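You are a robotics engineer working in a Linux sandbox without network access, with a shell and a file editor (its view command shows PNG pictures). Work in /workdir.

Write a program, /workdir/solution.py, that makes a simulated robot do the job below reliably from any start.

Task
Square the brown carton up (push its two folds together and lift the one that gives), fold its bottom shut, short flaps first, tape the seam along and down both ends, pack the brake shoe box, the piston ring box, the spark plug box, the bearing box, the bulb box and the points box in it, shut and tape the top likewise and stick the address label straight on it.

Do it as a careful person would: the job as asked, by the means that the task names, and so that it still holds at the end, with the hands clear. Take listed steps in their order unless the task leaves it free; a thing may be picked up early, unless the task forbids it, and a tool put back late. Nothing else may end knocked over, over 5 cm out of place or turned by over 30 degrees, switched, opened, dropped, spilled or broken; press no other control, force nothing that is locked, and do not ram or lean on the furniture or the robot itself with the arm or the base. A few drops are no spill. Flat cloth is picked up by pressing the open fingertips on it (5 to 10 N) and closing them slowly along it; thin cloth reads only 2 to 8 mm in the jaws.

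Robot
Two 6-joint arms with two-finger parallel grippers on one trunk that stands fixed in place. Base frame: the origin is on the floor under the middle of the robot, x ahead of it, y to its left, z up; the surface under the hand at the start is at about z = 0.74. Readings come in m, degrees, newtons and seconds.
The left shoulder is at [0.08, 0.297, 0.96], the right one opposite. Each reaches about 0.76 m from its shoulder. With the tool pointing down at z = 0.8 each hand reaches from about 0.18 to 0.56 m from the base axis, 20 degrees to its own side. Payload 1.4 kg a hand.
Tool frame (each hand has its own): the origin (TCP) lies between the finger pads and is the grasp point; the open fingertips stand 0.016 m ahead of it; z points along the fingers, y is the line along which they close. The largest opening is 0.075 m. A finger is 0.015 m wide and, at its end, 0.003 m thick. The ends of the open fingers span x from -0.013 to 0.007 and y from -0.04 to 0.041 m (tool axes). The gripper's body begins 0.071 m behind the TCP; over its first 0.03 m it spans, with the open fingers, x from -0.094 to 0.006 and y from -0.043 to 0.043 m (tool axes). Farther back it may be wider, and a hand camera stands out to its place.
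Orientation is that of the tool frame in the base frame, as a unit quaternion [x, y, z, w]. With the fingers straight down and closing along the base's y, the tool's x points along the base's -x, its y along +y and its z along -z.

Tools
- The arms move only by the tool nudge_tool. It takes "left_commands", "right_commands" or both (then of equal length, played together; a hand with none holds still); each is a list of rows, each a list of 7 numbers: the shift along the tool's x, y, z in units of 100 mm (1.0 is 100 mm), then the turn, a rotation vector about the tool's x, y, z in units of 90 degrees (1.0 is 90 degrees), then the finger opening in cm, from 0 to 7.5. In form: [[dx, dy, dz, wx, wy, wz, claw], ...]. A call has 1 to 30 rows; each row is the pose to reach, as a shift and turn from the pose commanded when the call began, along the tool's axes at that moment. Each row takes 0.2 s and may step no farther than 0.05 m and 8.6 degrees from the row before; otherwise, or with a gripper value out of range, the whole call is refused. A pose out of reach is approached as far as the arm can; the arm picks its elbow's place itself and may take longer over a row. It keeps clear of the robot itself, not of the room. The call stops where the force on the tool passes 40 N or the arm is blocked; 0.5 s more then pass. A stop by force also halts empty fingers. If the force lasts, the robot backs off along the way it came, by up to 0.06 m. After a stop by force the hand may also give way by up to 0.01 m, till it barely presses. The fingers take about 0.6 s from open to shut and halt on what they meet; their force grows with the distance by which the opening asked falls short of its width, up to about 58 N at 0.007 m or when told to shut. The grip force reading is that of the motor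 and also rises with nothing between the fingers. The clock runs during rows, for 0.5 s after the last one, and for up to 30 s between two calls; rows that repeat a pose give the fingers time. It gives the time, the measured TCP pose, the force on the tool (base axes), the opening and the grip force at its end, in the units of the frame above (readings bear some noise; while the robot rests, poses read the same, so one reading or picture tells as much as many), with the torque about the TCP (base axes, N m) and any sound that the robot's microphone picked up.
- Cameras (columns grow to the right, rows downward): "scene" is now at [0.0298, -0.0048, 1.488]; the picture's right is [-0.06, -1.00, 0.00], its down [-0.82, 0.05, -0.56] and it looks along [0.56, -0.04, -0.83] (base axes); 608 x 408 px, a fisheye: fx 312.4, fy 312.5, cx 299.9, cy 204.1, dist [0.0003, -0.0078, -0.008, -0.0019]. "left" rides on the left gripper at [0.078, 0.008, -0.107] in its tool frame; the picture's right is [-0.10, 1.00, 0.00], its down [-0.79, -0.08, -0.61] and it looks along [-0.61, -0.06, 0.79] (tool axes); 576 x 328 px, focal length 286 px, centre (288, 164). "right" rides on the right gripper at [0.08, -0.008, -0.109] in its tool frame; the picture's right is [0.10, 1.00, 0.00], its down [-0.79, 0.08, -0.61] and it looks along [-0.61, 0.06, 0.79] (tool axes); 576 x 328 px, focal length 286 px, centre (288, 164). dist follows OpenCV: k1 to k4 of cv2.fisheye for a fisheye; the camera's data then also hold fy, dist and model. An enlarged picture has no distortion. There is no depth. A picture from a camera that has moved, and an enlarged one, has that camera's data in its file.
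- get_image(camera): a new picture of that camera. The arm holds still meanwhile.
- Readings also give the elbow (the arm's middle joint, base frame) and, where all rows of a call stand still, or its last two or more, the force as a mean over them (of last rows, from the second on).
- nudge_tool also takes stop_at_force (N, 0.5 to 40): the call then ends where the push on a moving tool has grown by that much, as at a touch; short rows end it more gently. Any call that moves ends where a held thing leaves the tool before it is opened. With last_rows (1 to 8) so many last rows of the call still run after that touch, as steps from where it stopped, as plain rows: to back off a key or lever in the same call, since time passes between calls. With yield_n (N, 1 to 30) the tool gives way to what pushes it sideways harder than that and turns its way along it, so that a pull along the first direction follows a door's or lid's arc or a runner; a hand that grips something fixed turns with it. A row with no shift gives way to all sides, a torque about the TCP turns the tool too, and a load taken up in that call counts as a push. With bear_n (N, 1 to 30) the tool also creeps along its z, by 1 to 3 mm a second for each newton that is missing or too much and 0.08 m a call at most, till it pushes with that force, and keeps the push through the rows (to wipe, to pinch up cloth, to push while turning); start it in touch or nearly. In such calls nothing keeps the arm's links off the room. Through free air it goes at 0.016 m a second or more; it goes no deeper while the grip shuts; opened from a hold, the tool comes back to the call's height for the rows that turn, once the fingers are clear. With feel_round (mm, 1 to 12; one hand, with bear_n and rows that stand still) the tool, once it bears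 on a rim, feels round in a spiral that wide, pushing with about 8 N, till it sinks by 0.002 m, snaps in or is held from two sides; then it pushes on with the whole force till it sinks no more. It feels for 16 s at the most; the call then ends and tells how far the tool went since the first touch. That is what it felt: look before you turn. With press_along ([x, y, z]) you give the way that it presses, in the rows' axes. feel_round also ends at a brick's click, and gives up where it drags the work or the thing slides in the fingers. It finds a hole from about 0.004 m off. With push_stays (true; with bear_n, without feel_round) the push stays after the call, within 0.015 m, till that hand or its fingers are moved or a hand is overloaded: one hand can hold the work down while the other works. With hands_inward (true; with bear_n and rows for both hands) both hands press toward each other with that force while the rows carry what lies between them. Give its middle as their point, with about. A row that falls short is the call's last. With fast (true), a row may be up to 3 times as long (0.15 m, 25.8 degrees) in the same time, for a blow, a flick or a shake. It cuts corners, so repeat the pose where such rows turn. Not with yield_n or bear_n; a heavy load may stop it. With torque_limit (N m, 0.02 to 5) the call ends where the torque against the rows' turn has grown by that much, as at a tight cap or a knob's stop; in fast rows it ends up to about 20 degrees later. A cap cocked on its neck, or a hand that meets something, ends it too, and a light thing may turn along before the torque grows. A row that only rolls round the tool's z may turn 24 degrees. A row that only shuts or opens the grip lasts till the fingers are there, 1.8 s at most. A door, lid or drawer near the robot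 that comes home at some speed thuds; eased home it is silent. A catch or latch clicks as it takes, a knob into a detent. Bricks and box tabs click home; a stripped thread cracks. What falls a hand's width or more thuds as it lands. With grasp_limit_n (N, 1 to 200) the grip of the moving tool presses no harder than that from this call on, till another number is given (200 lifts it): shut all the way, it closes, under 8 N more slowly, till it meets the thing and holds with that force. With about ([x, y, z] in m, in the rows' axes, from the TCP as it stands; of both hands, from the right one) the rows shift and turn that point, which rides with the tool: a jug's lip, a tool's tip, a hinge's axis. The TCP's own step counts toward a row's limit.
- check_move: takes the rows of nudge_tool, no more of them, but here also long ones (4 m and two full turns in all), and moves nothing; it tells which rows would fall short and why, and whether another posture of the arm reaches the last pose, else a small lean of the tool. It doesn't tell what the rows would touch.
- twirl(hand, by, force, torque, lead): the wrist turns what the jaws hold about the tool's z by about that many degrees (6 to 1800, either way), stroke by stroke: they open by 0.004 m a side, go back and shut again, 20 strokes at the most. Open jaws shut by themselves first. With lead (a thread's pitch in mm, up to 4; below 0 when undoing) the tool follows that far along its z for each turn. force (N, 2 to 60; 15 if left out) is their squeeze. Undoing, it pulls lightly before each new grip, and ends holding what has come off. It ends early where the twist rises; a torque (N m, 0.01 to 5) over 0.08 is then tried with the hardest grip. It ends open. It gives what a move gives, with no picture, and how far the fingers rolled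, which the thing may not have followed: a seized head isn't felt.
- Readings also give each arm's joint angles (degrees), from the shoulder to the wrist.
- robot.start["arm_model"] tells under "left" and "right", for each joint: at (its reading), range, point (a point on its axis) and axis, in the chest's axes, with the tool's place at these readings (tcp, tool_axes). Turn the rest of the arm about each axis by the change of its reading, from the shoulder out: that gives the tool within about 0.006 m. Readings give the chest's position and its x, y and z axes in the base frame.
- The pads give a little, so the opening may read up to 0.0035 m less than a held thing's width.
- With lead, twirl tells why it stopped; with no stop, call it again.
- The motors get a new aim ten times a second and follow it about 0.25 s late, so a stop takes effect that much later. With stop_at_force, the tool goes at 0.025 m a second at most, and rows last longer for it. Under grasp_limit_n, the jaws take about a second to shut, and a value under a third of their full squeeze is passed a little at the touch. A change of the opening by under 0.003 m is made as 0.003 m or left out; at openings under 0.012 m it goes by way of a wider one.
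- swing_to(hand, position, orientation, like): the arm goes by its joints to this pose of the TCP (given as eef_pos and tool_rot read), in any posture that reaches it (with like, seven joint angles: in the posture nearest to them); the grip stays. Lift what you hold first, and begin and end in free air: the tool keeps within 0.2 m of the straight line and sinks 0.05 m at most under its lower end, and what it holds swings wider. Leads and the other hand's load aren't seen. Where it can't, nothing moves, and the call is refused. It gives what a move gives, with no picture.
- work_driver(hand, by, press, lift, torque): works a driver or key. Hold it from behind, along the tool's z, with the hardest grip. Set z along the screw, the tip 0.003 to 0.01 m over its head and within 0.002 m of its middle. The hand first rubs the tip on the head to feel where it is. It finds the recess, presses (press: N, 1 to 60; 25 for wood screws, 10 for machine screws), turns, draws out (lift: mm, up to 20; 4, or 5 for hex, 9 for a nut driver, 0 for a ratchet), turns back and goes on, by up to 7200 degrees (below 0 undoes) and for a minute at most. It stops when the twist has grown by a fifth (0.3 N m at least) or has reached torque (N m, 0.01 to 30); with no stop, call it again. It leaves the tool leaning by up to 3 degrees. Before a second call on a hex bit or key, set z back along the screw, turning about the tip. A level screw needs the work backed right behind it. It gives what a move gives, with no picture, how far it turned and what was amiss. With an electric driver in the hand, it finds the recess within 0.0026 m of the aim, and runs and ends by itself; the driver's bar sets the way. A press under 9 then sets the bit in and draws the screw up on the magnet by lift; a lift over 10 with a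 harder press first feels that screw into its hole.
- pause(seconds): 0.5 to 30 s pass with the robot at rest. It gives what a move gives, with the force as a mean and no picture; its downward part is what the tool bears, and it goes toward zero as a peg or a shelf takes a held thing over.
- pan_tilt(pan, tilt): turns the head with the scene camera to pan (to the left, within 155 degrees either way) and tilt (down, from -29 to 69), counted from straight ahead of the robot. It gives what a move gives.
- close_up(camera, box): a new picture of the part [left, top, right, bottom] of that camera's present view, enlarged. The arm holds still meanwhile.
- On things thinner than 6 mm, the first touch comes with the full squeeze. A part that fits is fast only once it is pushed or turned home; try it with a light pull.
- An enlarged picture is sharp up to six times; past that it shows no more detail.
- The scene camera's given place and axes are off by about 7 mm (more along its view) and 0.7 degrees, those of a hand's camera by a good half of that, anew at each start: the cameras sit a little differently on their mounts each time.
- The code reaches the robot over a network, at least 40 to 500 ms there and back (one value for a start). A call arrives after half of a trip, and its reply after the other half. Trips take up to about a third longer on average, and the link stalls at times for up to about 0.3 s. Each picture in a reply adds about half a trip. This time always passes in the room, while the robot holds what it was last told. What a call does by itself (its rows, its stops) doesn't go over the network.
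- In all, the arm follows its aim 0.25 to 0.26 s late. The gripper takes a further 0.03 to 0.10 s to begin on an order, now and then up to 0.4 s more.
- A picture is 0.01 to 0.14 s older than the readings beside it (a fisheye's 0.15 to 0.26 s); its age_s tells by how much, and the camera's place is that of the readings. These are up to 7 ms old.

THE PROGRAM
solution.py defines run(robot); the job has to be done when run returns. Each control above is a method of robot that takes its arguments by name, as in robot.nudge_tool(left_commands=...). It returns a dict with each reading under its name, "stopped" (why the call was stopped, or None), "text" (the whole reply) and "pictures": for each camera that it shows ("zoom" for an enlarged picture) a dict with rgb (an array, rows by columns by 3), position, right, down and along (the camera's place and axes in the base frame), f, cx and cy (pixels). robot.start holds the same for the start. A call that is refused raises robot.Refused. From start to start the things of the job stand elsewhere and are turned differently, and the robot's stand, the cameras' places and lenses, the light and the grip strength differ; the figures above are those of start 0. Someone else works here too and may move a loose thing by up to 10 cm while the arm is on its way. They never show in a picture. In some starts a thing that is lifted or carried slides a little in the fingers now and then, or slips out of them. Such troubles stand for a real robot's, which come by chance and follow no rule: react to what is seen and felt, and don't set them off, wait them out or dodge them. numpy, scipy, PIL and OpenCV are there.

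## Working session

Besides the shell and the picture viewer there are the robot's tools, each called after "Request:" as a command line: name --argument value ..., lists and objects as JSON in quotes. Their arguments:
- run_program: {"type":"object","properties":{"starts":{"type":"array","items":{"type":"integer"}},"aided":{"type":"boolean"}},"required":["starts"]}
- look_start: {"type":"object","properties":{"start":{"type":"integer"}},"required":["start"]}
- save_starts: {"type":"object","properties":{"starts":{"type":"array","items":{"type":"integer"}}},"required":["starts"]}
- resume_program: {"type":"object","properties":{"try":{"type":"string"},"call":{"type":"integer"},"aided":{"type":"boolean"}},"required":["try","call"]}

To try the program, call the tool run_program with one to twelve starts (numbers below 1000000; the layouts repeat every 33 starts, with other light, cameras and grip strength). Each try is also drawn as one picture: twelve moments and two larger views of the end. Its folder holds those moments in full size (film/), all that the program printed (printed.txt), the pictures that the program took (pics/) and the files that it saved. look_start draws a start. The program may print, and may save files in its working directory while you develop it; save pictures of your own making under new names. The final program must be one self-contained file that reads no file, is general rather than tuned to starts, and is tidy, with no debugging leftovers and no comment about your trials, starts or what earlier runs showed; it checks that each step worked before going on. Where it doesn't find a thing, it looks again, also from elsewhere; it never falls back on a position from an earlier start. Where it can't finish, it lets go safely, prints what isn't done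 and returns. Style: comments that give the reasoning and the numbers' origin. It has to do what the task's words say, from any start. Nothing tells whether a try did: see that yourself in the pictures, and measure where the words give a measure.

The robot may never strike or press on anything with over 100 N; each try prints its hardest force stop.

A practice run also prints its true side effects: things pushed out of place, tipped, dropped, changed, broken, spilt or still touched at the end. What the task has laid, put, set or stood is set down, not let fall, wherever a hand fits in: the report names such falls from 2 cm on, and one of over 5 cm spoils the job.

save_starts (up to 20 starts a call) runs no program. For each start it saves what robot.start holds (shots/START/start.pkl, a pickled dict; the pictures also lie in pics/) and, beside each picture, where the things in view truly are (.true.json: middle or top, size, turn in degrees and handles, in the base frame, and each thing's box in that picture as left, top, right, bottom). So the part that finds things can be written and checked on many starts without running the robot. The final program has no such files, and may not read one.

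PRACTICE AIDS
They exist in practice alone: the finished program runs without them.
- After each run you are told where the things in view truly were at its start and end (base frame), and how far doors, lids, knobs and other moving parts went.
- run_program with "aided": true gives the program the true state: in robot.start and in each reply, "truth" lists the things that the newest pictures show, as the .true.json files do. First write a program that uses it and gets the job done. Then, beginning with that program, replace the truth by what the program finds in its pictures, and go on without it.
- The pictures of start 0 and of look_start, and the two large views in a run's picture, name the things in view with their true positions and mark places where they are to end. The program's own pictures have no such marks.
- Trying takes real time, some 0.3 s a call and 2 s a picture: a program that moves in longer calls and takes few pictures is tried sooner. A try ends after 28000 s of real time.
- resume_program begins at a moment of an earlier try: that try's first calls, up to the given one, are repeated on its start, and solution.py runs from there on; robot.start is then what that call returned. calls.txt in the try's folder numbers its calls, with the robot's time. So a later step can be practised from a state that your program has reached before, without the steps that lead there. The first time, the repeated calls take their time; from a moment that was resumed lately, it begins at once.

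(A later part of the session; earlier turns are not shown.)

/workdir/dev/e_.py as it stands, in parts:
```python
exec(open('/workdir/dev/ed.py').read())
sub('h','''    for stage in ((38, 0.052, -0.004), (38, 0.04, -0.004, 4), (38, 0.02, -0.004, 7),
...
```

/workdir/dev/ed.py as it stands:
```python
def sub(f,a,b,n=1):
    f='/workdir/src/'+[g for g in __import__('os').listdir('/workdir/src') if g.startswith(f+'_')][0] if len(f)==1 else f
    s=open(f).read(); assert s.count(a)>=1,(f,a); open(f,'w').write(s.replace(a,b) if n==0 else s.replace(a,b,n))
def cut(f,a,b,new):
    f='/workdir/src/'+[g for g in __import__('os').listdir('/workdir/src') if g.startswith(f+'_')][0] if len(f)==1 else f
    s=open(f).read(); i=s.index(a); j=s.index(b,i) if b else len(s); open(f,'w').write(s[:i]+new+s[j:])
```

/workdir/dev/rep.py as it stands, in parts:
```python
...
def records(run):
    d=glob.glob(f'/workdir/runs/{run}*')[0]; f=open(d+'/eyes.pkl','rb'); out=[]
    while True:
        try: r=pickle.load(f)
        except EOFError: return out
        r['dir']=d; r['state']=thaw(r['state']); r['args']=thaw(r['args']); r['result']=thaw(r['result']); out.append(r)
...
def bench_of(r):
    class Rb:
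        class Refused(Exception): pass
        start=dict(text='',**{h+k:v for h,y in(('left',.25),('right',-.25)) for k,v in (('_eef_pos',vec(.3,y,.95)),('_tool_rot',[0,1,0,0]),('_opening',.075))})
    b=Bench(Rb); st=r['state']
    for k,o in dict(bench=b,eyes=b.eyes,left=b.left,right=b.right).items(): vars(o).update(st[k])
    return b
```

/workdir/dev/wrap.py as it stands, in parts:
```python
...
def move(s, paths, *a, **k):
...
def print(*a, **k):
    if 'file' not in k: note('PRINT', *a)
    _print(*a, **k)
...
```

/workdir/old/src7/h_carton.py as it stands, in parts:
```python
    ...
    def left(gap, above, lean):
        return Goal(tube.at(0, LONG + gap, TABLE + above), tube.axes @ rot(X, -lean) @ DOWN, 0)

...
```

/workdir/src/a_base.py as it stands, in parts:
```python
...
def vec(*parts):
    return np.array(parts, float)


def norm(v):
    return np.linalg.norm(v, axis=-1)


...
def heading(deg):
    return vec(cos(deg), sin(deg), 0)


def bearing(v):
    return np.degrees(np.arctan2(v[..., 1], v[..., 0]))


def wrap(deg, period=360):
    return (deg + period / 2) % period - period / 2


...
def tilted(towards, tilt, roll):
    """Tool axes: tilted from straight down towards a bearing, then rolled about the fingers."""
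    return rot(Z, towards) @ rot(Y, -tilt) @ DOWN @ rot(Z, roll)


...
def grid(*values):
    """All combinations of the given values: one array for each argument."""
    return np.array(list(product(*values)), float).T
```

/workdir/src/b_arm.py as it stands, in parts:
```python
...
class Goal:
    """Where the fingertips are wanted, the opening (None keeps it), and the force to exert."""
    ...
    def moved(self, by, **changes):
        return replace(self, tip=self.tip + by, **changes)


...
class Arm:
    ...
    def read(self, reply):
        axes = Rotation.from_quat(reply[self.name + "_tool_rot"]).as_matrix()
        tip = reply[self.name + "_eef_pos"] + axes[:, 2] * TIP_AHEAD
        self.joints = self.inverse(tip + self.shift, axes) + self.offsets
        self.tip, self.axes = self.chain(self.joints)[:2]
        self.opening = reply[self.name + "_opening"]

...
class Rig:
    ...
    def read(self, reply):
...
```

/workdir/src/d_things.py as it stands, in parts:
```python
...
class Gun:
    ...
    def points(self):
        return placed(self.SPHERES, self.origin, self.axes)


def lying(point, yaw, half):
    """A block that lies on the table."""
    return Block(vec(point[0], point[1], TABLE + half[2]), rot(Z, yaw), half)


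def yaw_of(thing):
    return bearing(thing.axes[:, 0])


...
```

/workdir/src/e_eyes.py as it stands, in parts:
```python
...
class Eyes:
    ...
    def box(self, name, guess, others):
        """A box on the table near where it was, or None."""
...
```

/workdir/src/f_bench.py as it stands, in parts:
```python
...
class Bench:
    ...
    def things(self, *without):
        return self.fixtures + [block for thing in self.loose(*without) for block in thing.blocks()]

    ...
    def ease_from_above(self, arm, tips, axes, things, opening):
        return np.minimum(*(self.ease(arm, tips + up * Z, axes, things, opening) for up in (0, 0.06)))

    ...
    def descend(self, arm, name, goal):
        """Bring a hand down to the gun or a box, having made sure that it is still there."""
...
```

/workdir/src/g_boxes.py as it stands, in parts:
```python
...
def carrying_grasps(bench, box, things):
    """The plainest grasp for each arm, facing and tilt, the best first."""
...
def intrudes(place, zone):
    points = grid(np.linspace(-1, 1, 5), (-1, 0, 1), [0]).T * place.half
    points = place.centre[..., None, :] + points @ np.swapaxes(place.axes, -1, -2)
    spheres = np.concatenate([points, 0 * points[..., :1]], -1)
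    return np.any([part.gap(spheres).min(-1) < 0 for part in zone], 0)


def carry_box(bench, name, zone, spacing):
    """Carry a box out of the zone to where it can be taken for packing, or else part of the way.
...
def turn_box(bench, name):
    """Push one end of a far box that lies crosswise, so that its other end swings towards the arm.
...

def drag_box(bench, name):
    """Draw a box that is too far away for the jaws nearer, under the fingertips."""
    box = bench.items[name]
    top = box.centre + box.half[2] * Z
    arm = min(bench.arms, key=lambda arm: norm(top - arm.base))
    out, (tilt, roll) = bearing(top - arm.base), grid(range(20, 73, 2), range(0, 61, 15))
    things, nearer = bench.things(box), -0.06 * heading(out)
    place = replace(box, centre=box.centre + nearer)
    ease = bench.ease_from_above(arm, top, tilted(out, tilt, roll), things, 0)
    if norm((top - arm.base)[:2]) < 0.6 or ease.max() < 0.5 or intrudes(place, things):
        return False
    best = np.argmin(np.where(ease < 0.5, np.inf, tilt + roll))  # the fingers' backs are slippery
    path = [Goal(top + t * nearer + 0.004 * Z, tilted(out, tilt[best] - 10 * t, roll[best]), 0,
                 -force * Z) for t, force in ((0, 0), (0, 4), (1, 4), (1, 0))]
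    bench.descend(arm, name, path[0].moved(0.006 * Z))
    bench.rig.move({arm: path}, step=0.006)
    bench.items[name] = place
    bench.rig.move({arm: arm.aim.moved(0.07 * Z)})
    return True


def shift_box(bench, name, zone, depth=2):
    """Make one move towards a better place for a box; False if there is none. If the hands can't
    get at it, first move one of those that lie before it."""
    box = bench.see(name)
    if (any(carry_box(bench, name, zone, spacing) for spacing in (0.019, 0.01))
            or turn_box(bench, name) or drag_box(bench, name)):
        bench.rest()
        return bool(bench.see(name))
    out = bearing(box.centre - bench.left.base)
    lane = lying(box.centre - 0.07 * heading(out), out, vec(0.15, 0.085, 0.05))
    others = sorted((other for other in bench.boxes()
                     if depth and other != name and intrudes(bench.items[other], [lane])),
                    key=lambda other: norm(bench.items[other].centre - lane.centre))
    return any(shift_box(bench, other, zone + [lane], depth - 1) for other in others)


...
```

```bash
cd /workdir/dev; cat > s_.py <<'EOF'
exec(open('rep.py').read())
rs=records('130_start83')
r=[r for r in rs if 'spark plug box' in str(r['args'])][0]
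b=bench_of(r); box=r['result'] if isinstance(r['result'],Block) else b.items['spark plug box']
print(box.centre,yaw_of(box),b.left.base, b.eyes.edge)
arm=b.left; half=box.half; things=b.things(b.items['spark plug box'])
out = bearing(box.centre - arm.base); askew = wrap(out - yaw_of(box), 180); print(out,askew)
tilt, roll = grid(range(10, 76, 5), range(-90, 91, 30))
for sense in (1,-1):
    ask=askew if sense==np.sign(askew) else askew-180*np.sign(askew)
    pivot = box.centre - 0.42 * half[0] * heading(out - ask)
    yaws = out - np.linspace(ask, 15 * sense, 6)
    stages = [lying(pivot + 0.42 * half[0] * heading(yaw), yaw, half) for yaw in yaws]
    tips = [stage.centre + stage.axes @ vec(half[0] - 0.01, -sense * (half[1] + gap), 0.013 - half[2])
                for stage, gap in zip(stages[:1] + stages + stages[-1:], (0.02, *[0.002] * 6, 0.015))]
    axes = tilted(out, tilt, roll)
    for t in tips:
        e=b.ease_from_above(arm,t,axes,things,0); k=e.argmax(); print(sense,t.round(3),e[k].round(2),tilt[k],roll[k])
    print([round(min(p.gap(s.points()).min() for p in b.fixtures),3) for s in stages])
    print([len(carrying_grasps(b,s,things)) for s in stages])
EOF
timeout 300 python s_.py
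```

```text
[0.785 0.435 0.753] -76.28680814242922 [0.06 0.3  0.96] 0.3440000000000002
10.51532036634002 86.80212850876924
1 [0.761 0.393 0.753] 1.78 50.0 90.0
1 [0.778 0.397 0.753] 1.76 55.0 -90.0
1 [0.792 0.398 0.753] 1.73 60.0 -90.0
1 [0.806 0.403 0.753] 1.04 65.0 -90.0
1 [0.817 0.411 0.753] -1.43 75.0 -60.0
1 [0.826 0.421 0.753] -3.24 75.0 -60.0
1 [0.833 0.434 0.753] -4.72 75.0 -60.0
1 [0.832 0.421 0.753] -4.09 75.0 -90.0
[np.float64(0.144), np.float64(0.146), np.float64(0.153), np.float64(0.163), np.float64(0.176), np.float64(0.18)]
[0, 0, 0, 0, 0, 1]
-1 [0.744 0.461 0.753] 1.81 45.0 90.0
-1 [0.762 0.465 0.753] 1.76 55.0 -90.0
-1 [0.776 0.471 0.753] 1.73 60.0 90.0
-1 [0.791 0.472 0.753] 1.28 65.0 90.0
-1 [0.806 0.469 0.753] -1.42 75.0 60.0
-1 [0.82  0.463 0.753] -3.45 75.0 60.0
-1 [0.831 0.453 0.753] -5.1 75.0 60.0
-1 [0.826 0.465 0.753] -4.45 75.0 90.0
[np.float64(0.144), np.float64(0.146), np.float64(0.143), np.float64(0.143), np.float64(0.145), np.float64(0.149)]
[0, 0, 0, 0, 0, 0]
```

```bash
cd /workdir/dev; cat > s2.py <<'EOF'
exec(open('/workdir/dev/ed.py').read())
cut('g','def drag_box(bench, name):','def shift_box(','''def drag_box(bench, name):
    """Draw a box that is too far away for the jaws nearer, with the fingers laid over its far edge."""
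    box = bench.items[name]
    arm = min(bench.arms, key=lambda arm: norm(box.centre - arm.base))
    out, tilts = bearing(box.centre - arm.base), np.arange(40, 73, 2)
    things, ahead = bench.things(box), heading(out)
    tip = box.centre + box.half[2] * Z + (1 / max(abs(ahead @ box.axes) / box.half) + 0.012) * ahead
    place = replace(box, centre=box.centre - 0.06 * ahead)
    tilts = tilts[bench.ease_from_above(arm, tip, tilted(out, tilts, 90), things, 0) > 0.3]
    if norm((tip - arm.base)[:2]) < 0.65 or not tilts.size or intrudes(place, things):
        return False
    path = [Goal(tip - 0.06 * t * ahead, tilted(out, tilts[0] - 20 * t, 90), 0, -force * Z)
            for t, force in ((0, 0), (0, 2), (1, 2), (1, 0))]
    bench.descend(arm, name, path[0].moved(0.008 * Z))
    bench.rig.move({arm: path}, step=0.006)
    bench.items[name] = place
    bench.rig.move({arm: arm.aim.moved(0.07 * Z)})
    return True


''')
EOF
python s2.py; cat >> s_.py <<'EOF'
ahead=heading(out); tip = box.centre + box.half[2] * Z + (1 / max(abs(ahead @ box.axes) / box.half) + 0.012) * ahead
tl=np.arange(56,77,2)
for roll in (60,90,-90): print(tip, roll, b.ease_from_above(arm, tip, tilted(out, tl, roll), things, 0).round(1))
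EOF
cat base.py | head -20; timeout 300 python s_.py | tail -3
```

```text
import glob,pickle,sys,time,json,os
SRC=[f for f in sorted(glob.glob('/workdir/src/[a-w]_*.py'))]
exec(compile(''.join(open(f).read() for f in SRC),'SRC','exec'))
np.set_printoptions(precision=3,suppress=True,linewidth=200)
def loadpic(f):
    d=json.load(open(f[:-4]+'.json')); d={k:(np.array(v) if isinstance(v,list) else v) for k,v in d.items()}; d['rgb']=cv2.imread(f)[...,::-1].copy(); return d
def resample(pics,point,size,head):
    """what close_up would give, made from pictures taken from the same place"""
    al=unit(point-head['position']); r=unit(np.cross(head['down'],al)); dn=np.cross(al,r); f=304/np.tan(size/2/norm(point-head['position']))
    u,v=np.meshgrid(np.arange(608)+.5-304,np.arange(608)+.5-304); rays=u[...,None]*r+v[...,None]*dn+f*al; out=np.full((608,608,3),90,np.uint8)
    for p in sorted(pics,key=lambda p:p['f']):
        x,y,z=(rays@p[k] for k in('right','down','along'))
        if p.get('model')=='fisheye':
            q=np.hypot(x,y); t=np.arctan2(q,z); k=p['dist']; t=t*(1+k[0]*t**2+k[1]*t**4+k[2]*t**6+k[3]*t**8); x,y=x*t/q,y*t/q
        else: x,y=x/z,y/z
        mx,my=(p['cx']-.5+p['f']*x).astype('f4'),(p['cy']-.5+p['f']*y).astype('f4'); H,W=p['rgb'].shape[:2]; ok=(mx>0)&(mx<W-1)&(my>0)&(my<H-1)
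        out[ok]=cv2.remap(p['rgb'],mx,my,cv2.INTER_LINEAR)[ok]
    return dict(rgb=out,position=head['position'],right=r,down=dn,along=al,f=f,cx=304,cy=304)
class OffEyes(Eyes):
    def __init__(s,pics,head): s.pics,s.head=pics,head; s.mount,s.cast=np.zeros(6),np.zeros(2); s.views=[]
[0.809 0.439 0.766] 60 [-6.  -5.1 -4.3 -3.6 -3.  -2.4 -1.9 -1.5 -0.3  0.2  0.5]
[0.809 0.439 0.766] 90 [-4.2 -3.5 -2.9 -2.4 -1.9 -1.5 -0.6 -0.   0.2  0.4  0.4]
[0.809 0.439 0.766] -90 [-4.2 -3.5 -2.9 -2.3 -1.9 -1.5 -0.5  0.   0.3  0.4  0.4]
```

```bash
cd /workdir/dev; cat > s2.py <<'EOF'
exec(open('/workdir/dev/ed.py').read())
cut('g','def drag_box(bench, name):','def shift_box(','')
sub('g','''    if (any(carry_box(bench, name, zone, spacing) for spacing in (0.019, 0.01))
            or turn_box(bench, name) or drag_box(bench, name)):''','''    if (any(carry_box(bench, name, zone, spacing) for spacing in (0.019, 0.01))
            or turn_box(bench, name)):''')
EOF
python s2.py; cat ../src/h_carton.py
```

```text
# ----------------------------------------------------------------------------------------- carton

def between(start, end, t):
    """A carton part of the way to the place of another."""
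    return replace(start, centre=lerp(start.centre, end.centre, t),
                   yaw=start.yaw + t * (end.yaw - start.yaw))


def both(bench, goal, stages):
    """Paths for both arms, from goal(side, *stage) for each stage; side is 1 for the left."""
    return {arm: [goal(arm.side, *stage) for stage in stages] for arm in bench.arms}


def drag_flat(bench, target):
    """Slide the flat carton under the fingertips of both hands."""
    start = bench.carton
    tilt = np.interp(start.centre[0], (0.28, 0.38), (-6, 12))  # near by, the cameras need the room

    def goal(side, t, above, force=0):
        tube = between(start, target, t)
        return Goal(tube.at(0, 0.115 * side - 0.075, TABLE + 0.009 + above),
                    tube.axes @ rot(Y, -tilt) @ rot(X, -20 * side) @ DOWN, 0, -force * Z)

    bench.approach({arm: goal(arm.side, 0, 0.05) for arm in bench.arms})
    bench.rig.move(both(bench, goal, [(0, 0), (0, 0, 3.5), (0.5, 0, 3.5), (1, 0, 3.5)]), step=0.01)
    for arm in bench.arms:
        arm.correct([X, Y], gain=1)  # the hands lag under the table's friction
    bench.rig.move(both(bench, goal, [(1, 0, 3.5)] * 3 + [(1, 0), (1, 0.06)]), step=0.015)
    bench.rest()
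    bench.see_carton(between(start, target, 1), start)


def fold_hands(tube, angle, inward=0, down=0, gap=0.0, depth=None):
    """Both hands on the folds of a carton that has risen so far, pushing so.

    The left fingertips stand on the table at the left fold, rise off it once the wall is steep,
    and draw back as it leans out over them. The open right hand hooks the right fold: the outer
    pad lies against it, and the inner finger on the top wall. Or else the outer finger reaches
    only to a depth below the top.
    """
    away = np.interp(angle, (110, 135), (0, 1))
    height = np.interp(angle, (60, 80, 110, 135), (-0.003, 0.016, 0.016, 0.052))
    foot = Goal(tube.at(0, LONG + gap + 0.1 * away, TABLE + height),
                tube.axes @ rot(Z, 20 * away) @ rot(X, -np.interp(angle, (45, 100), (42, 58))) @ DOWN,
                0, -inward * tube.axes[:, 1])
    lean = np.interp(angle, (40, 90), (15, 25))
    axes = tube.axes @ rot(Y, -np.interp(angle, (40, 120), (0, 18))) @ rot(X, lean) @ DOWN
    depth = WIDE * sin(lean) if depth is None else depth
    under = depth * min(sin(lean) / cos(lean), cos(angle) / sin(angle))
    outer = tube.at(0, under - gap - LONG - FOLD * cos(angle),
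                    TABLE + 2 * CARD + FOLD * sin(angle) - depth)
    return foot, Goal(outer + WIDE / 2 * axes[:, 1], axes, WIDE, tube.axes @ vec(0, inward, -down))


def push_folds(bench, stages, shift=0, **options):
    """Take the hands through stages of fold_hands, shifting the carton on the way."""
    tube = bench.carton
    tubes = [replace(tube, centre=tube.centre + t * shift) for t in np.linspace(0, 1, len(stages))]
    paths = zip(*(fold_hands(tube, *stage) for tube, stage in zip(tubes, stages)))
    bench.rig.move(dict(zip(bench.arms, map(list, paths))), **options)
    bench.carton = tubes[-1]


def fold_span(bench):
    """From the right fold to the left one, as the hands feel it; the fingers give by 1 cm."""
    right = bench.right
    return bench.left.tip - right.tip + WIDE / 2 * right.axes[:, 1] + 0.01 * Y


def pushing(torque, angles, depth=None):
    """Stages for push_folds that put a torque on the creases. The push is never aimed above the
    left fold, or the light carton would tip up."""
    downs = np.interp(angles, (10, 38, 55, 90, 110, 135), (2, 3.5, 4.5, 6, 6.5, 7))
    inwards = np.clip((torque / FOLD + downs * cos(angles)) / sin(angles), 0, 18 * torque)
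    return [(*stage, 0, depth) for stage in zip(angles, inwards, downs)]


def start_fold(bench, height, force):
    """Open the flat carton to 38 degrees; False if it does not give. It is a straight strut that
    gives only to a push on the upper layer of the right fold, 9 to 12.5 mm above the table."""
    right = bench.right
    push_folds(bench, [(2, 0, 0, 0.018, 0.025)], step=0.005, hold=2)  # feel for the table
    depth = 0.025 - (right.tip[2] - right.aim.tip[2]) - height
    for _ in range(6):  # the hand's height changes as it moves in, so it is trimmed there
        push_folds(bench, [(2, 0, 0, 0.008, depth)], step=0.008, hold=1)
        push_folds(bench, [(2, 3, 0, -0.003, depth)], step=0.005, hold=2)
        flat = norm(fold_span(bench))
        if flat < 2 * LONG + FOLD - 0.008:  # the finger has slid over the fold
            return False
        if right.correct([Z]) < 0.0012:
            break
    # A hard push locks it flat, so the fold is lifted first, and its weight opens it a little.
    # The push keeps to the line between the folds, which rises 0.4 times as steeply as the wall.
    stages = [(angle, push, push * 0.4 * sin(angle - 2), -0.002, depth)
              for angle, push in ((2, 5), (12, 6), (16, force), (25, force - 1), (38, 10))]
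    push_folds(bench, stages, step=0.006, hold=1)
    if norm(fold_span(bench)) < flat - 0.01:  # by 2 cm if it has opened, 5 mm if it has only tipped
        return True
    push_folds(bench, stages[1::-1] + [(2, 3, 0, 0, depth)], step=0.01)
    return False


def raise_fold(bench, angle, depth):
    """Push the walls on to upright; gives the torque that it took, or None. The right hand is
    never aimed far ahead of the fold: if it lags, it presses down, and that stalls the carton."""
    torque = 0.65  # N m; more if the carton hangs back, less if it runs ahead
    for _ in range(12):
        aim = np.clip(angle + 14, 38, 95)
        push_folds(bench, pushing(torque, np.linspace(angle, aim, 3), depth), step=0.008, hold=1)
        across = fold_span(bench) @ bench.carton.axes[:, 1] - 2 * LONG
        angle = np.degrees(np.arccos(np.clip(across / FOLD, -0.3, 0.9)))
        torque = np.clip(torque + 0.01 * (aim - angle), 0.35, 1)
        if angle > 85:
            return torque
    return None


def lift_fold(bench, height, force):
    """Push the two folds together and lift the right one, on until the carton leans over as far
    as its creases go. They spring back by about 45 degrees; the longer they are held, the less."""
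    rig, right, tube = bench.rig, bench.right, bench.carton
    flat = tube.rise < 8
    outside = (2, 0, 0, 0.012, 0.002) if flat else (tube.rise, 0, 0, 0.012)
    bench.approach({arm: goal.moved(0.05 * Z)
                    for arm, goal in zip(bench.arms, fold_hands(tube, *outside))})
    push_folds(bench, [outside], step=0.012)
    gives = not flat or start_fold(bench, height, force)
    right.trim = np.zeros(3)
    # A fingertip that has pushed on the upper layer stays in the groove that opens along the fold.
    angle, depth = (38, CARD) if flat else (tube.rise, None)
    if torque := gives and raise_fold(bench, angle, depth):
        # Upright, it needs less room; so it is moved to where the right arm can follow it.
        place = np.minimum(squaring_place(bench).centre, bench.spot + vec(1, 0.07, 0))
        push_folds(bench, pushing(torque, (95, 100, 105, 110), depth), place - tube.centre,
                   step=0.008, hold=1)
        for arm in bench.arms:  # only past upright does the push from above go the right way
            arm.correct([tube.axes[:, 1]], gain=1)
        push_folds(bench, pushing(0.55, (110, 110, 110, 118, 126, 135)), step=0.008)
        rig.pause(5 if tube.rise < 70 else 15)
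        stages = ((135, 0), (120, 0.005), (100, 0.015), (75, 0.025), (75, 0.06))
        rig.move({right: [fold_hands(bench.carton, angle, gap=gap)[1].moved(gap * Z)
                          for angle, gap in stages]}, step=0.012)
        # Its foot slides out to the right while it leans over.
        bench.carton = replace(tube, centre=bench.carton.centre - 0.07 * Y, rise=88)
    else:
        rig.move({arm: Goal(arm.tip + 0.05 * Z, arm.aim.axes) for arm in bench.arms}, step=0.012)
    bench.rest()
    bench.see_carton(bench.carton, tube)


def square(bench):
    bench.see_carton()
    for height, force in ((0.0105, 13), (0.012, 15), (0.009, 15), (0.011, 18), (0.013, 18)):
        for _ in range(3):
            if bench.carton.rise < 14 and shifted(bench.carton, squaring_place(bench), 0.015, 6):
                drag_flat(bench, squaring_place(bench))
        if bench.carton.rise < 84:
            lift_fold(bench, height, force)
    if bench.carton.rise < 84:
        raise Trouble("the carton is not square")


def pinches(bench, arm, start, end, wall, aside):
    """How easily, and with what tool axes, a hand can push on a wall all along the way."""
    towards, tilt, roll = grid(range(-60, 61, 15), range(35, 80, 10), range(-180, 180, 20))
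    ease = np.full(len(tilt), np.inf)
    for t, gap in ((0, 0.007), (0.5, 0.007), (1, 0.007), (0, 0.03), (1, 0.03)):
        carton = between(start, end, t)
        point, normal = on_wall(carton, wall, aside)
        # The hand turns by half as much as the carton.
        axes = tilted(bearing(-normal) + towards + (0.5 - t) * (end.yaw - start.yaw) / 2, tilt, roll)
        things = bench.things(bench.carton) + carton.blocks()
        alive = ease > 0
        ease[alive] = np.minimum(ease[alive], bench.ease(arm, point + gap * normal, axes[alive],
                                                         things, 0))
        if t == 0:
            first = axes
    # Fingers that point at the wall hold by their tips; their backs are slippery.
    merit = np.minimum(ease, 1.2) + 0.7 * cos(towards) * sin(tilt) - 0.0005 * abs(roll)
    return ease[merit.argmax()], first[merit.argmax()]


def on_wall(carton, wall, aside=0.0):
    """Where fingertips touch a wall, so far anticlockwise of its middle, and its outer normal."""
    normal = carton.axes @ SIDES[wall]
    height = TABLE + SHORT if isinstance(carton, Tube) else carton.top - 0.035
    point = carton.centre + normal * ((LONG if wall % 2 else SHORT) + 0.005) + height * Z
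    return point + aside * np.cross(Z, normal), normal


def plan_stroke(bench, target, aside):
    """The next part of the way to a place that both hands can follow: where the carton gets to,
    and for each side the wall to push on and the tool axes to begin with."""
    start = bench.carton
    strokes = int(abs(target.yaw - start.yaw) / 40) + 1
    walls = (LEFT_SIDE, RIGHT_SIDE) if isinstance(start, Tube) else range(4)
    if abs(target.yaw - start.yaw) < 5:  # a heavy carton is better pushed than dragged by friction
        walls = sorted(walls, key=lambda w: -abs(on_wall(start, w)[1] @ (target.centre - start.centre)))
    best, plan = 0.3, None
    for share, wall in product(np.array([1, 0.6, 0.3]) / strokes, walls):
        if on_wall(start, wall)[1][1] > 0 and best < 0.9:
            end, sides = between(start, target, share), {1: wall, -1: (wall + 2) % 4}
            found = {arm.side: pinches(bench, arm, start, end, sides[arm.side], aside)
                     for arm in bench.arms}
            if (ease := min(found[1][0], found[-1][0])) > best:
                best, plan = ease, (end, {side: (sides[side], found[side][1]) for side in sides})
    if not plan:
        raise Trouble("the carton stands where the hands can't take it")
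    return plan


def slide_stroke(bench, target):
    """Move the carton towards a place, pinched between the fingertips of both hands."""
    rig, start = bench.rig, bench.carton
    # Packed, it takes 0.25 N m to turn, more than the fingertips' friction gives. So they then
    # push 5 cm off the walls' middles, as a couple.
    packed = 1 - len(bench.boxes()) / len(BOXES)
    couple = packed > 0.5 and abs(target.yaw - start.yaw) > 5
    aside = 0.05 * couple * np.sign(target.yaw - start.yaw)
    force = 2 if couple else 5 + 3 * packed
    end, hands = plan_stroke(bench, target, aside)

    def goal(side, t, gap, force=0):
        wall, axes = hands[side]
        point, normal = on_wall(between(start, end, t), wall, aside)
        return Goal(point + gap * normal, rot(Z, t * (end.yaw - start.yaw) / 2) @ axes, 0,
                    -force * normal)

    bench.approach({arm: goal(arm.side, 0, 0.025) for arm in bench.arms})
    rig.move(both(bench, goal, [(0, 0)] + [(t, 0, force) for t in np.linspace(0, 1, 5)]),
             step=0.008, turn=2, hold=1)
    for arm in bench.arms:  # make up for the lag in the ways in which the carton gives
        normal = on_wall(end, hands[arm.side][0])[1]
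        arm.correct([np.cross(Z, normal), Z] + [normal] * int(couple), gain=0.6)
    rig.move(both(bench, goal, [(1, 0, force)] * 3 + [(1, 0), (1, 0.03)]), step=0.012)
    bench.carton = end
    bench.rest()


def carry_by_flaps(bench, target):
    """Move the open carton by its two short flaps. The jaws set its shape as well as its place."""
    rig, start = bench.rig, bench.carton

    def pose(side, tilt, t, above, jaws=None):
        carton = between(start, target, t)
        axes = rot(Z, carton.yaw + (1 - t) * start.skew) @ rot(Y, -tilt) @ DOWN
        return Goal(carton.at(0, side * LONG, FLAP - 0.027 + above), axes, jaws)

    def ease(arm, tilt):
        poses = [pose(arm.side, tilt, *stage) for stage in product((0, 0.5, 1), (0, 0.06))]
        return min(20, *(slack(arm.inverse(p.tip, p.axes)) for p in poses)) - 0.1 * abs(tilt)

    tilts = {arm.side: max(range(-20, 60, 5), key=lambda tilt: ease(arm, tilt)) for arm in bench.arms}

    def goal(side, *stage):
        return pose(side, tilts[side], *stage)

    bench.approach({arm: goal(arm.side, 0, 0.06, 0.06) for arm in bench.arms})
    rig.move(both(bench, goal, [(0, 0)]), step=0.012)
    rig.settle(*bench.arms, within=0.002)
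    rig.grip(bench.arms, 30)
    rig.move(both(bench, goal, [(t, 0.012) for t in np.linspace(0, 1, 5)]), step=0.008, turn=2, hold=1)
    rig.settle(*bench.arms, within=0.003)
    rig.move(both(bench, goal, [(1, -0.004)]), step=0.005, hold=1)
    rig.release(bench.arms, 0.04)
    rig.move(both(bench, goal, [(1, 0.06)]), step=0.015)
    bench.carton = replace(target, skew=0)
    bench.rest()


def slide(bench, target):
    """Bring the carton to a place. Until a flap is folded in, only the friction in its creases
    keeps it square, and any push shears it; folding the flaps puts right up to 9 degrees."""
    for within in np.linspace(0.014, 0.028, 8):
        carton = bench.see_carton()
        limp = isinstance(carton, Carton) and carton.inverted and carton.flaps[1::2].max() < 40
        if not shifted(carton, target, max(within, 0.016), 5) and not (limp and abs(carton.skew) > 6):
            return
        turn = wrap(target.yaw - carton.yaw, 180)
        (carry_by_flaps if limp else slide_stroke)(bench, replace(target, yaw=carton.yaw + turn))
    raise Trouble("the carton does not go to its place")


def middle(carton):
    """The point halfway between the middles of the two short walls."""
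    if isinstance(carton, Tube):
        return carton.at(0, -SHORT * cos(carton.rise), TABLE + SHORT + CARD / 2)
    return carton.at(0, 0, -WALL / 2)


def check_turned(bench, result):
    start, bench.carton = bench.carton, result
    bench.rest()
    if type(bench.see_carton(result, start)) is not type(result):
        raise Trouble("the carton has not turned over")


def tip_up(bench, result):
    """Stand the open carton on its far end. Pinched, it would fold up; so one hand takes it by the
    uppermost flap. The fingers can't get there level: they hook the flap, tip the carton on its
    far edge until the flap lies in line with them, and only then shut and lift it."""
    rig, start, dip = bench.rig, bench.see_carton(), 35
    half = vec(WALL / 2 + FLAP, 0, SHORT + CARD / 2)

    def goal(arm, swing, along, angle, lift=0.0, jaws=None):
        tipped, t = min(angle, dip), max(0, (angle - dip) / (90 - dip))
        axes = rot(Z, lerp(start.yaw, result.yaw, t)) @ rot(Y, angle)
        on_edge = middle(start) * FLAT + start.axes[:, 0] * (half @ (1 - cos(tipped), 0, sin(tipped)))
        centre = lerp(on_edge, result.centre, t) + Z * (TABLE + lift + half @ (sin(angle), 0, cos(angle)))
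        hand = rot(Y, dip - tipped) @ rot(Z, -arm.side * swing) @ frame(X, arm.side * Z)
        return Goal(centre + axes @ vec(0.03 - half[0], along, SHORT), axes @ hand, jaws)

    def ease(hold):
        path = [goal(*hold, angle, 0.02 * (angle > 0)) for angle in (0, dip, 55, 72, 90)]
        tips, axes = vec(*(pose.tip for pose in path)), vec(*(pose.axes for pose in path))
        sides = [Block(start.at(0, side * LONG, TABLE + SHORT), start.axes, half) for side in (-1, 1)]
        return min(slack(hold[0].inverse(tips, axes)).min() / 8,
                   bench.ease(hold[0], tips[:1], axes[:1], sides, 0.04)[0])

    hold = max(product(bench.arms, range(30, 61, 5), (-0.04, -0.02, 0, 0.02)), key=ease)
    arm, hooked = hold[0], goal(*hold, 0, jaws=0.04)
    bench.approach({arm: hooked.moved(0.02 * Z - 0.05 * X)})
    for _ in range(2):
        rig.move({arm: hooked}, step=0.008, hold=1)
        arm.correct()
    rig.move({arm: [goal(*hold, t * dip, jaws=lerp(0.04, 0.014, t)) for t in np.linspace(0, 1, 6)]},
             step=0.008, hold=1)
    arm.correct()
    rig.grip([arm], 30)
    rig.move({arm: [goal(*hold, angle, 0.02) for angle in np.linspace(dip, 90, 7)]},
             step=0.008, turn=3.5, hold=1)
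    rig.settle(arm)
    rig.move({arm: goal(*hold, 90, 0.002)}, step=0.005, hold=1)
    rig.release([arm], 0.03)
    rig.move({arm: goal(*hold, 90, 0.07)}, step=0.012)
    check_turned(bench, result)


def tumble(bench, result):
    """Lift the carton, once its bottom is taped, between the fingertips of both hands, turn it a
    quarter turn away from the robot and set it down. The hands turn by only 55 degrees. They hold
    it 3 cm before its middle, so its weight turns it on; and they set it on its edge, 4 cm short
    of its place, and roll it over that."""
    rig, start = bench.rig, bench.see_carton()
    pinch = 7  # N, of which the joints' friction may take half; the carton weighs 1 N
    heights = vec(middle(start)[2], middle(result)[2]) - TABLE

    def goal(side, t, gap, force=0, lift=0.0):
        carried, rolled = min(t / 0.6, 1), max(0, (t - 0.6) / 0.4)
        axes = rot(Z, lerp(start.yaw, result.yaw, carried))
        height = TABLE + lift + heights @ vec(cos(90 * t), sin(90 * t))  # of its lowest edge: lift
        centre = lerp(middle(start), middle(result) - 0.04 * (1 - rolled) * X, carried)
        tip = centre * FLAT + height * Z + axes @ rot(Y, 90 * t) @ vec(-0.03, side * (LONG + gap), 0.002)
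        hand = rot(Y, 55 * carried - 45) @ rot(X, -48 * side) @ DOWN @ rot(Z, -20 * side)
        return Goal(tip, axes @ hand, 0, axes @ vec(0, -side * force, 0.5 * force / pinch))

    bench.approach({arm: goal(arm.side, 0, 0.03) for arm in bench.arms})
    rig.move(both(bench, goal, [(0, 0.012)]), step=0.008)
    rig.settle(*bench.arms, within=0.002)
    rig.move(both(bench, goal, [(0, 0.003), (0, 0.003, pinch)]), step=0.008, hold=2)
    stages = [(t, 0.003, pinch, np.interp(t, (0.5, 0.7), (0.02, 0))) for t in np.linspace(0, 1, 11)]
    rig.move(both(bench, goal, stages[:5]), step=0.008, turn=3.5)
    rig.pause(2)  # until it has stopped swinging
    rig.move(both(bench, goal, stages[5:]), step=0.008, turn=3.5, hold=1)
    for arm in bench.arms:
        arm.correct([X, Z])
    rig.move(both(bench, goal, [(1, 0.003, pinch, -0.004)]), step=0.006, hold=2)
    rig.move(both(bench, goal, [(1, 0.003), (1, 0.045, 0, 0.01)]), step=0.012)
    check_turned(bench, result)


def stand_on_top(bench):
    """From lying to standing on the edges of its top flaps."""
    if isinstance(bench.see_carton(), Tube):
        square(bench)
        place = replace(bench.carton, centre=bench.spot + vec(0.015, 0.01, 0), yaw=0)
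        if shifted(bench.carton, place, 0.14, 20) or abs(bench.carton.centre - place.centre)[0] > 0.05:
            slide(bench, place)
            square(bench)
        tip_up(bench, Carton(bench.spot, SHORT_FLAPS_YAW, inverted=True))


def lay_down(bench):
    carton = bench.see_carton()
    if isinstance(carton, Carton):
        slide(bench, replace(carton, centre=bench.spot + 0.02 * X, yaw=0))
        tumble(bench, Tube(bench.spot + 0.02 * X, 0, 90, taped=True))


def stand_upright(bench):
    if isinstance(bench.see_carton(), Tube):
        place = replace(bench.carton, centre=bench.spot + 0.02 * X, yaw=0)
        if shifted(bench.carton, place, 0.08, 15) or abs(bench.carton.centre - place.centre)[0] > 0.03:
            slide(bench, place)
        place = packing_place(bench)  # the edge that it rolls on has to come down on the table
        tumble(bench, replace(place, centre=np.maximum(place.centre, (bench.eyes.edge + 0.09) * X)))


# ------------------------------------------------------------------------------------------ flaps

# Each hand has to come at its flap from outside; these yaws of the carton leave both the reach.
SHORT_FLAPS_YAW, LONG_FLAPS_YAW = 10, 66


def on_flap(carton, side, angle, radius, axes, force=0):
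    """Shut fingers on the outer face of a flap, that far from its hinge, pressing on it."""
    hinge, flap = carton.flap(side, angle)
    return Goal(hinge + flap @ vec(CARD, 0, radius), axes, 0, -force * flap[:, 0])


def fold_short_flaps(bench):
    """Both at once, so that the pushes cancel. Held at 154 degrees, they spring back to level."""
    slide(bench, replace(bench.carton, centre=bench.spot, yaw=SHORT_FLAPS_YAW))
    rig, carton = bench.rig, bench.carton

    def goal(side, angle, force=0, opened=True, away=0.0):
        flap, radius = LEFT_SIDE if side > 0 else RIGHT_SIDE, 0.058
        if carton.flaps[flap] > 70:  # this one is down already, so the hand backs up its wall
            angle, radius, opened, force = 0, -0.02, False, force * max(0, cos(angle))
        # If the fingers slid along the flaps, the carton would fold up between them. So the jaws
        # straddle the flap's edge at first, and the outer finger pushes with its rubber pad. Once
        # the edge is below them (any sooner, it would wedge between the pads) they shut, come
        # upright and dip between the long flaps.
        jaws = np.interp(angle, (55, 72, 88, 108), (0.048, 0.043, 0.036, 0)) * opened
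        lean = np.interp(angle, (0, 60, 100, 150), (45, 36, 20, 2))
        tilt = np.interp(angle, (0, 100), (10, 8) if side > 0 else (20, 14))
        axes = carton.axes @ rot(Y, -tilt) @ rot(X, -side * lean) @ DOWN
        return on_flap(carton, flap, angle, radius, axes, force).moved(
            carton.axes @ vec(-0.018, side * away, 0.7 * away) - side * jaws / 2 * axes[:, 1], jaws=jaws)

    def outside(side, gap, above):
        return goal(side, 0).moved(carton.axes @ vec(0, side * gap, above))

    bench.approach({arm: outside(arm.side, 0.024, 0.026) for arm in bench.arms})
    rig.move(both(bench, outside, [(0.012, 0)]), step=0.012)
    rig.settle(*bench.arms, within=0.003)
    rig.move(both(bench, outside, [(0.005, 0)]))
    for angle in np.linspace(5, 154, 10):  # a call for each, so that the jaws don't get ahead
        rig.move(both(bench, goal, [(angle, 5)]), step=0.008)
        if any(norm(arm.tip - arm.aim.tip) > 0.028 or arm.opening > arm.aim.jaws + 0.004
               for arm in bench.arms):  # the hands lag by up to 0.015 while the flaps give
            rig.release(bench.arms, 0.045)
            rig.move({arm: Goal(arm.tip + 0.07 * Z, arm.axes) for arm in bench.arms}, step=0.01)
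            break
    else:
        rig.pause(4)
        rig.move(both(bench, goal, [(angle, 0, False) for angle in np.linspace(150, 45, 6)]
                      + [(45, 0, False, 0.06)]))
    bench.rest()
    down = bench.eyes.short_flaps_down(bench.see_carton(replace(carton, flaps=vec(0, 90, 0, 90))))
    bench.carton.flaps[1::2] = np.where(down, 90, 45)
    if not down.all():
        raise Trouble("a short flap has not stayed down")


def break_long_flaps(bench):
    """Start the stiff creases of the long flaps with open jaws: one finger bears on the wall at
    the hinge while the other levers the flap over. The two hands push against each other."""
    rig, carton = bench.rig, bench.carton

    def goal(side, angle, out, above, force=0):
        normal = carton.axes[:, 0] * side
        across = Z * cos(angle) - normal * sin(angle)  # from the lower finger to the upper one
        pointing = -Z * sin(angle) - normal * cos(angle)
        # The hands come in askew, and the left one upside down, to stay within their joints.
        swing, roll = (34, -5) if side > 0 else (15, 1)
        across = rot(pointing, roll) @ across
        lower = carton.at(side * (SHORT + 0.003 + out), 0, above)
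        return Goal(lower + 0.039 * across, frame(rot(across, swing) @ pointing, -side * across),
                    WIDE, -force * normal)

    bench.approach({arm: goal(arm.side, 38, 0.075, 0) for arm in bench.arms})
    # They are aimed ever lower, or the upper fingers would ride up over the flaps' edges.
    for stage in ((38, 0.052, -0.006), (38, 0.04, -0.009, 4), (38, 0.02, -0.017, 7),
                  (38, 0, -0.015, 10), (52, 0, -0.025, 7), (62, 0, -0.022, 6)):
        rig.move(both(bench, goal, [stage]), step=0.008, turn=3)
        for arm in bench.arms:
            arm.correct([Z])
    rig.pause(2.5)
    rig.move(both(bench, goal, [(52, 0, -0.015), (40, 0.01, 0), (38, 0.075, 0.02)]), step=0.015, turn=4)
    bench.carton = replace(carton, flaps=vec(35, 90, 35, 90))


def press_long_flaps(bench):
    """Press both long flaps level for a while; they then rest about half shut."""
    rig, carton = bench.rig, bench.carton

    def goal(side, angle, force=0, away=0):
        first, last = ((-76, 52, -117), (-75, 49, -92)) if side > 0 else ((83, 44, 124), (86, 47, 86))
        axes = rot(Z, carton.yaw - LONG_FLAPS_YAW) @ tilted(*lerp(first, last, angle / 90))
        pose = on_flap(carton, FAR_SIDE if side > 0 else NEAR_SIDE, angle, 0.05, axes, force)
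        return pose.moved(away * (side * carton.axes[:, 0] + 0.4 * Z))

    bench.approach({arm: goal(arm.side, 15, 0, 0.03) for arm in bench.arms})
    rig.move(both(bench, goal, [(a, np.interp(a, (20, 50, 90), (0, 4, 7)))
                                for a in np.linspace(20, 90, 7)]), step=0.012)
    rig.pause(3.5)
    rig.move(both(bench, goal, [(80,), (60,), (40,), (40, 0, 0.07)]))
    bench.carton = replace(carton, flaps=vec(45, 90, 45, 90))


def fold_long_flaps(bench):
    slide(bench, replace(bench.carton, centre=bench.spot, yaw=LONG_FLAPS_YAW))
    if bench.carton.flaps[::2].min() < 22:
        break_long_flaps(bench)
        bench.rest()
        if bench.see_carton().flaps[::2].min() < 15:
            raise Trouble("a long flap has not given way")
    press_long_flaps(bench)
    bench.rest()
    if bench.see_carton().flaps[::2].min() < 15:  # past 20, the far one hardly shows in the outline
        raise Trouble("a long flap has sprung back")
```

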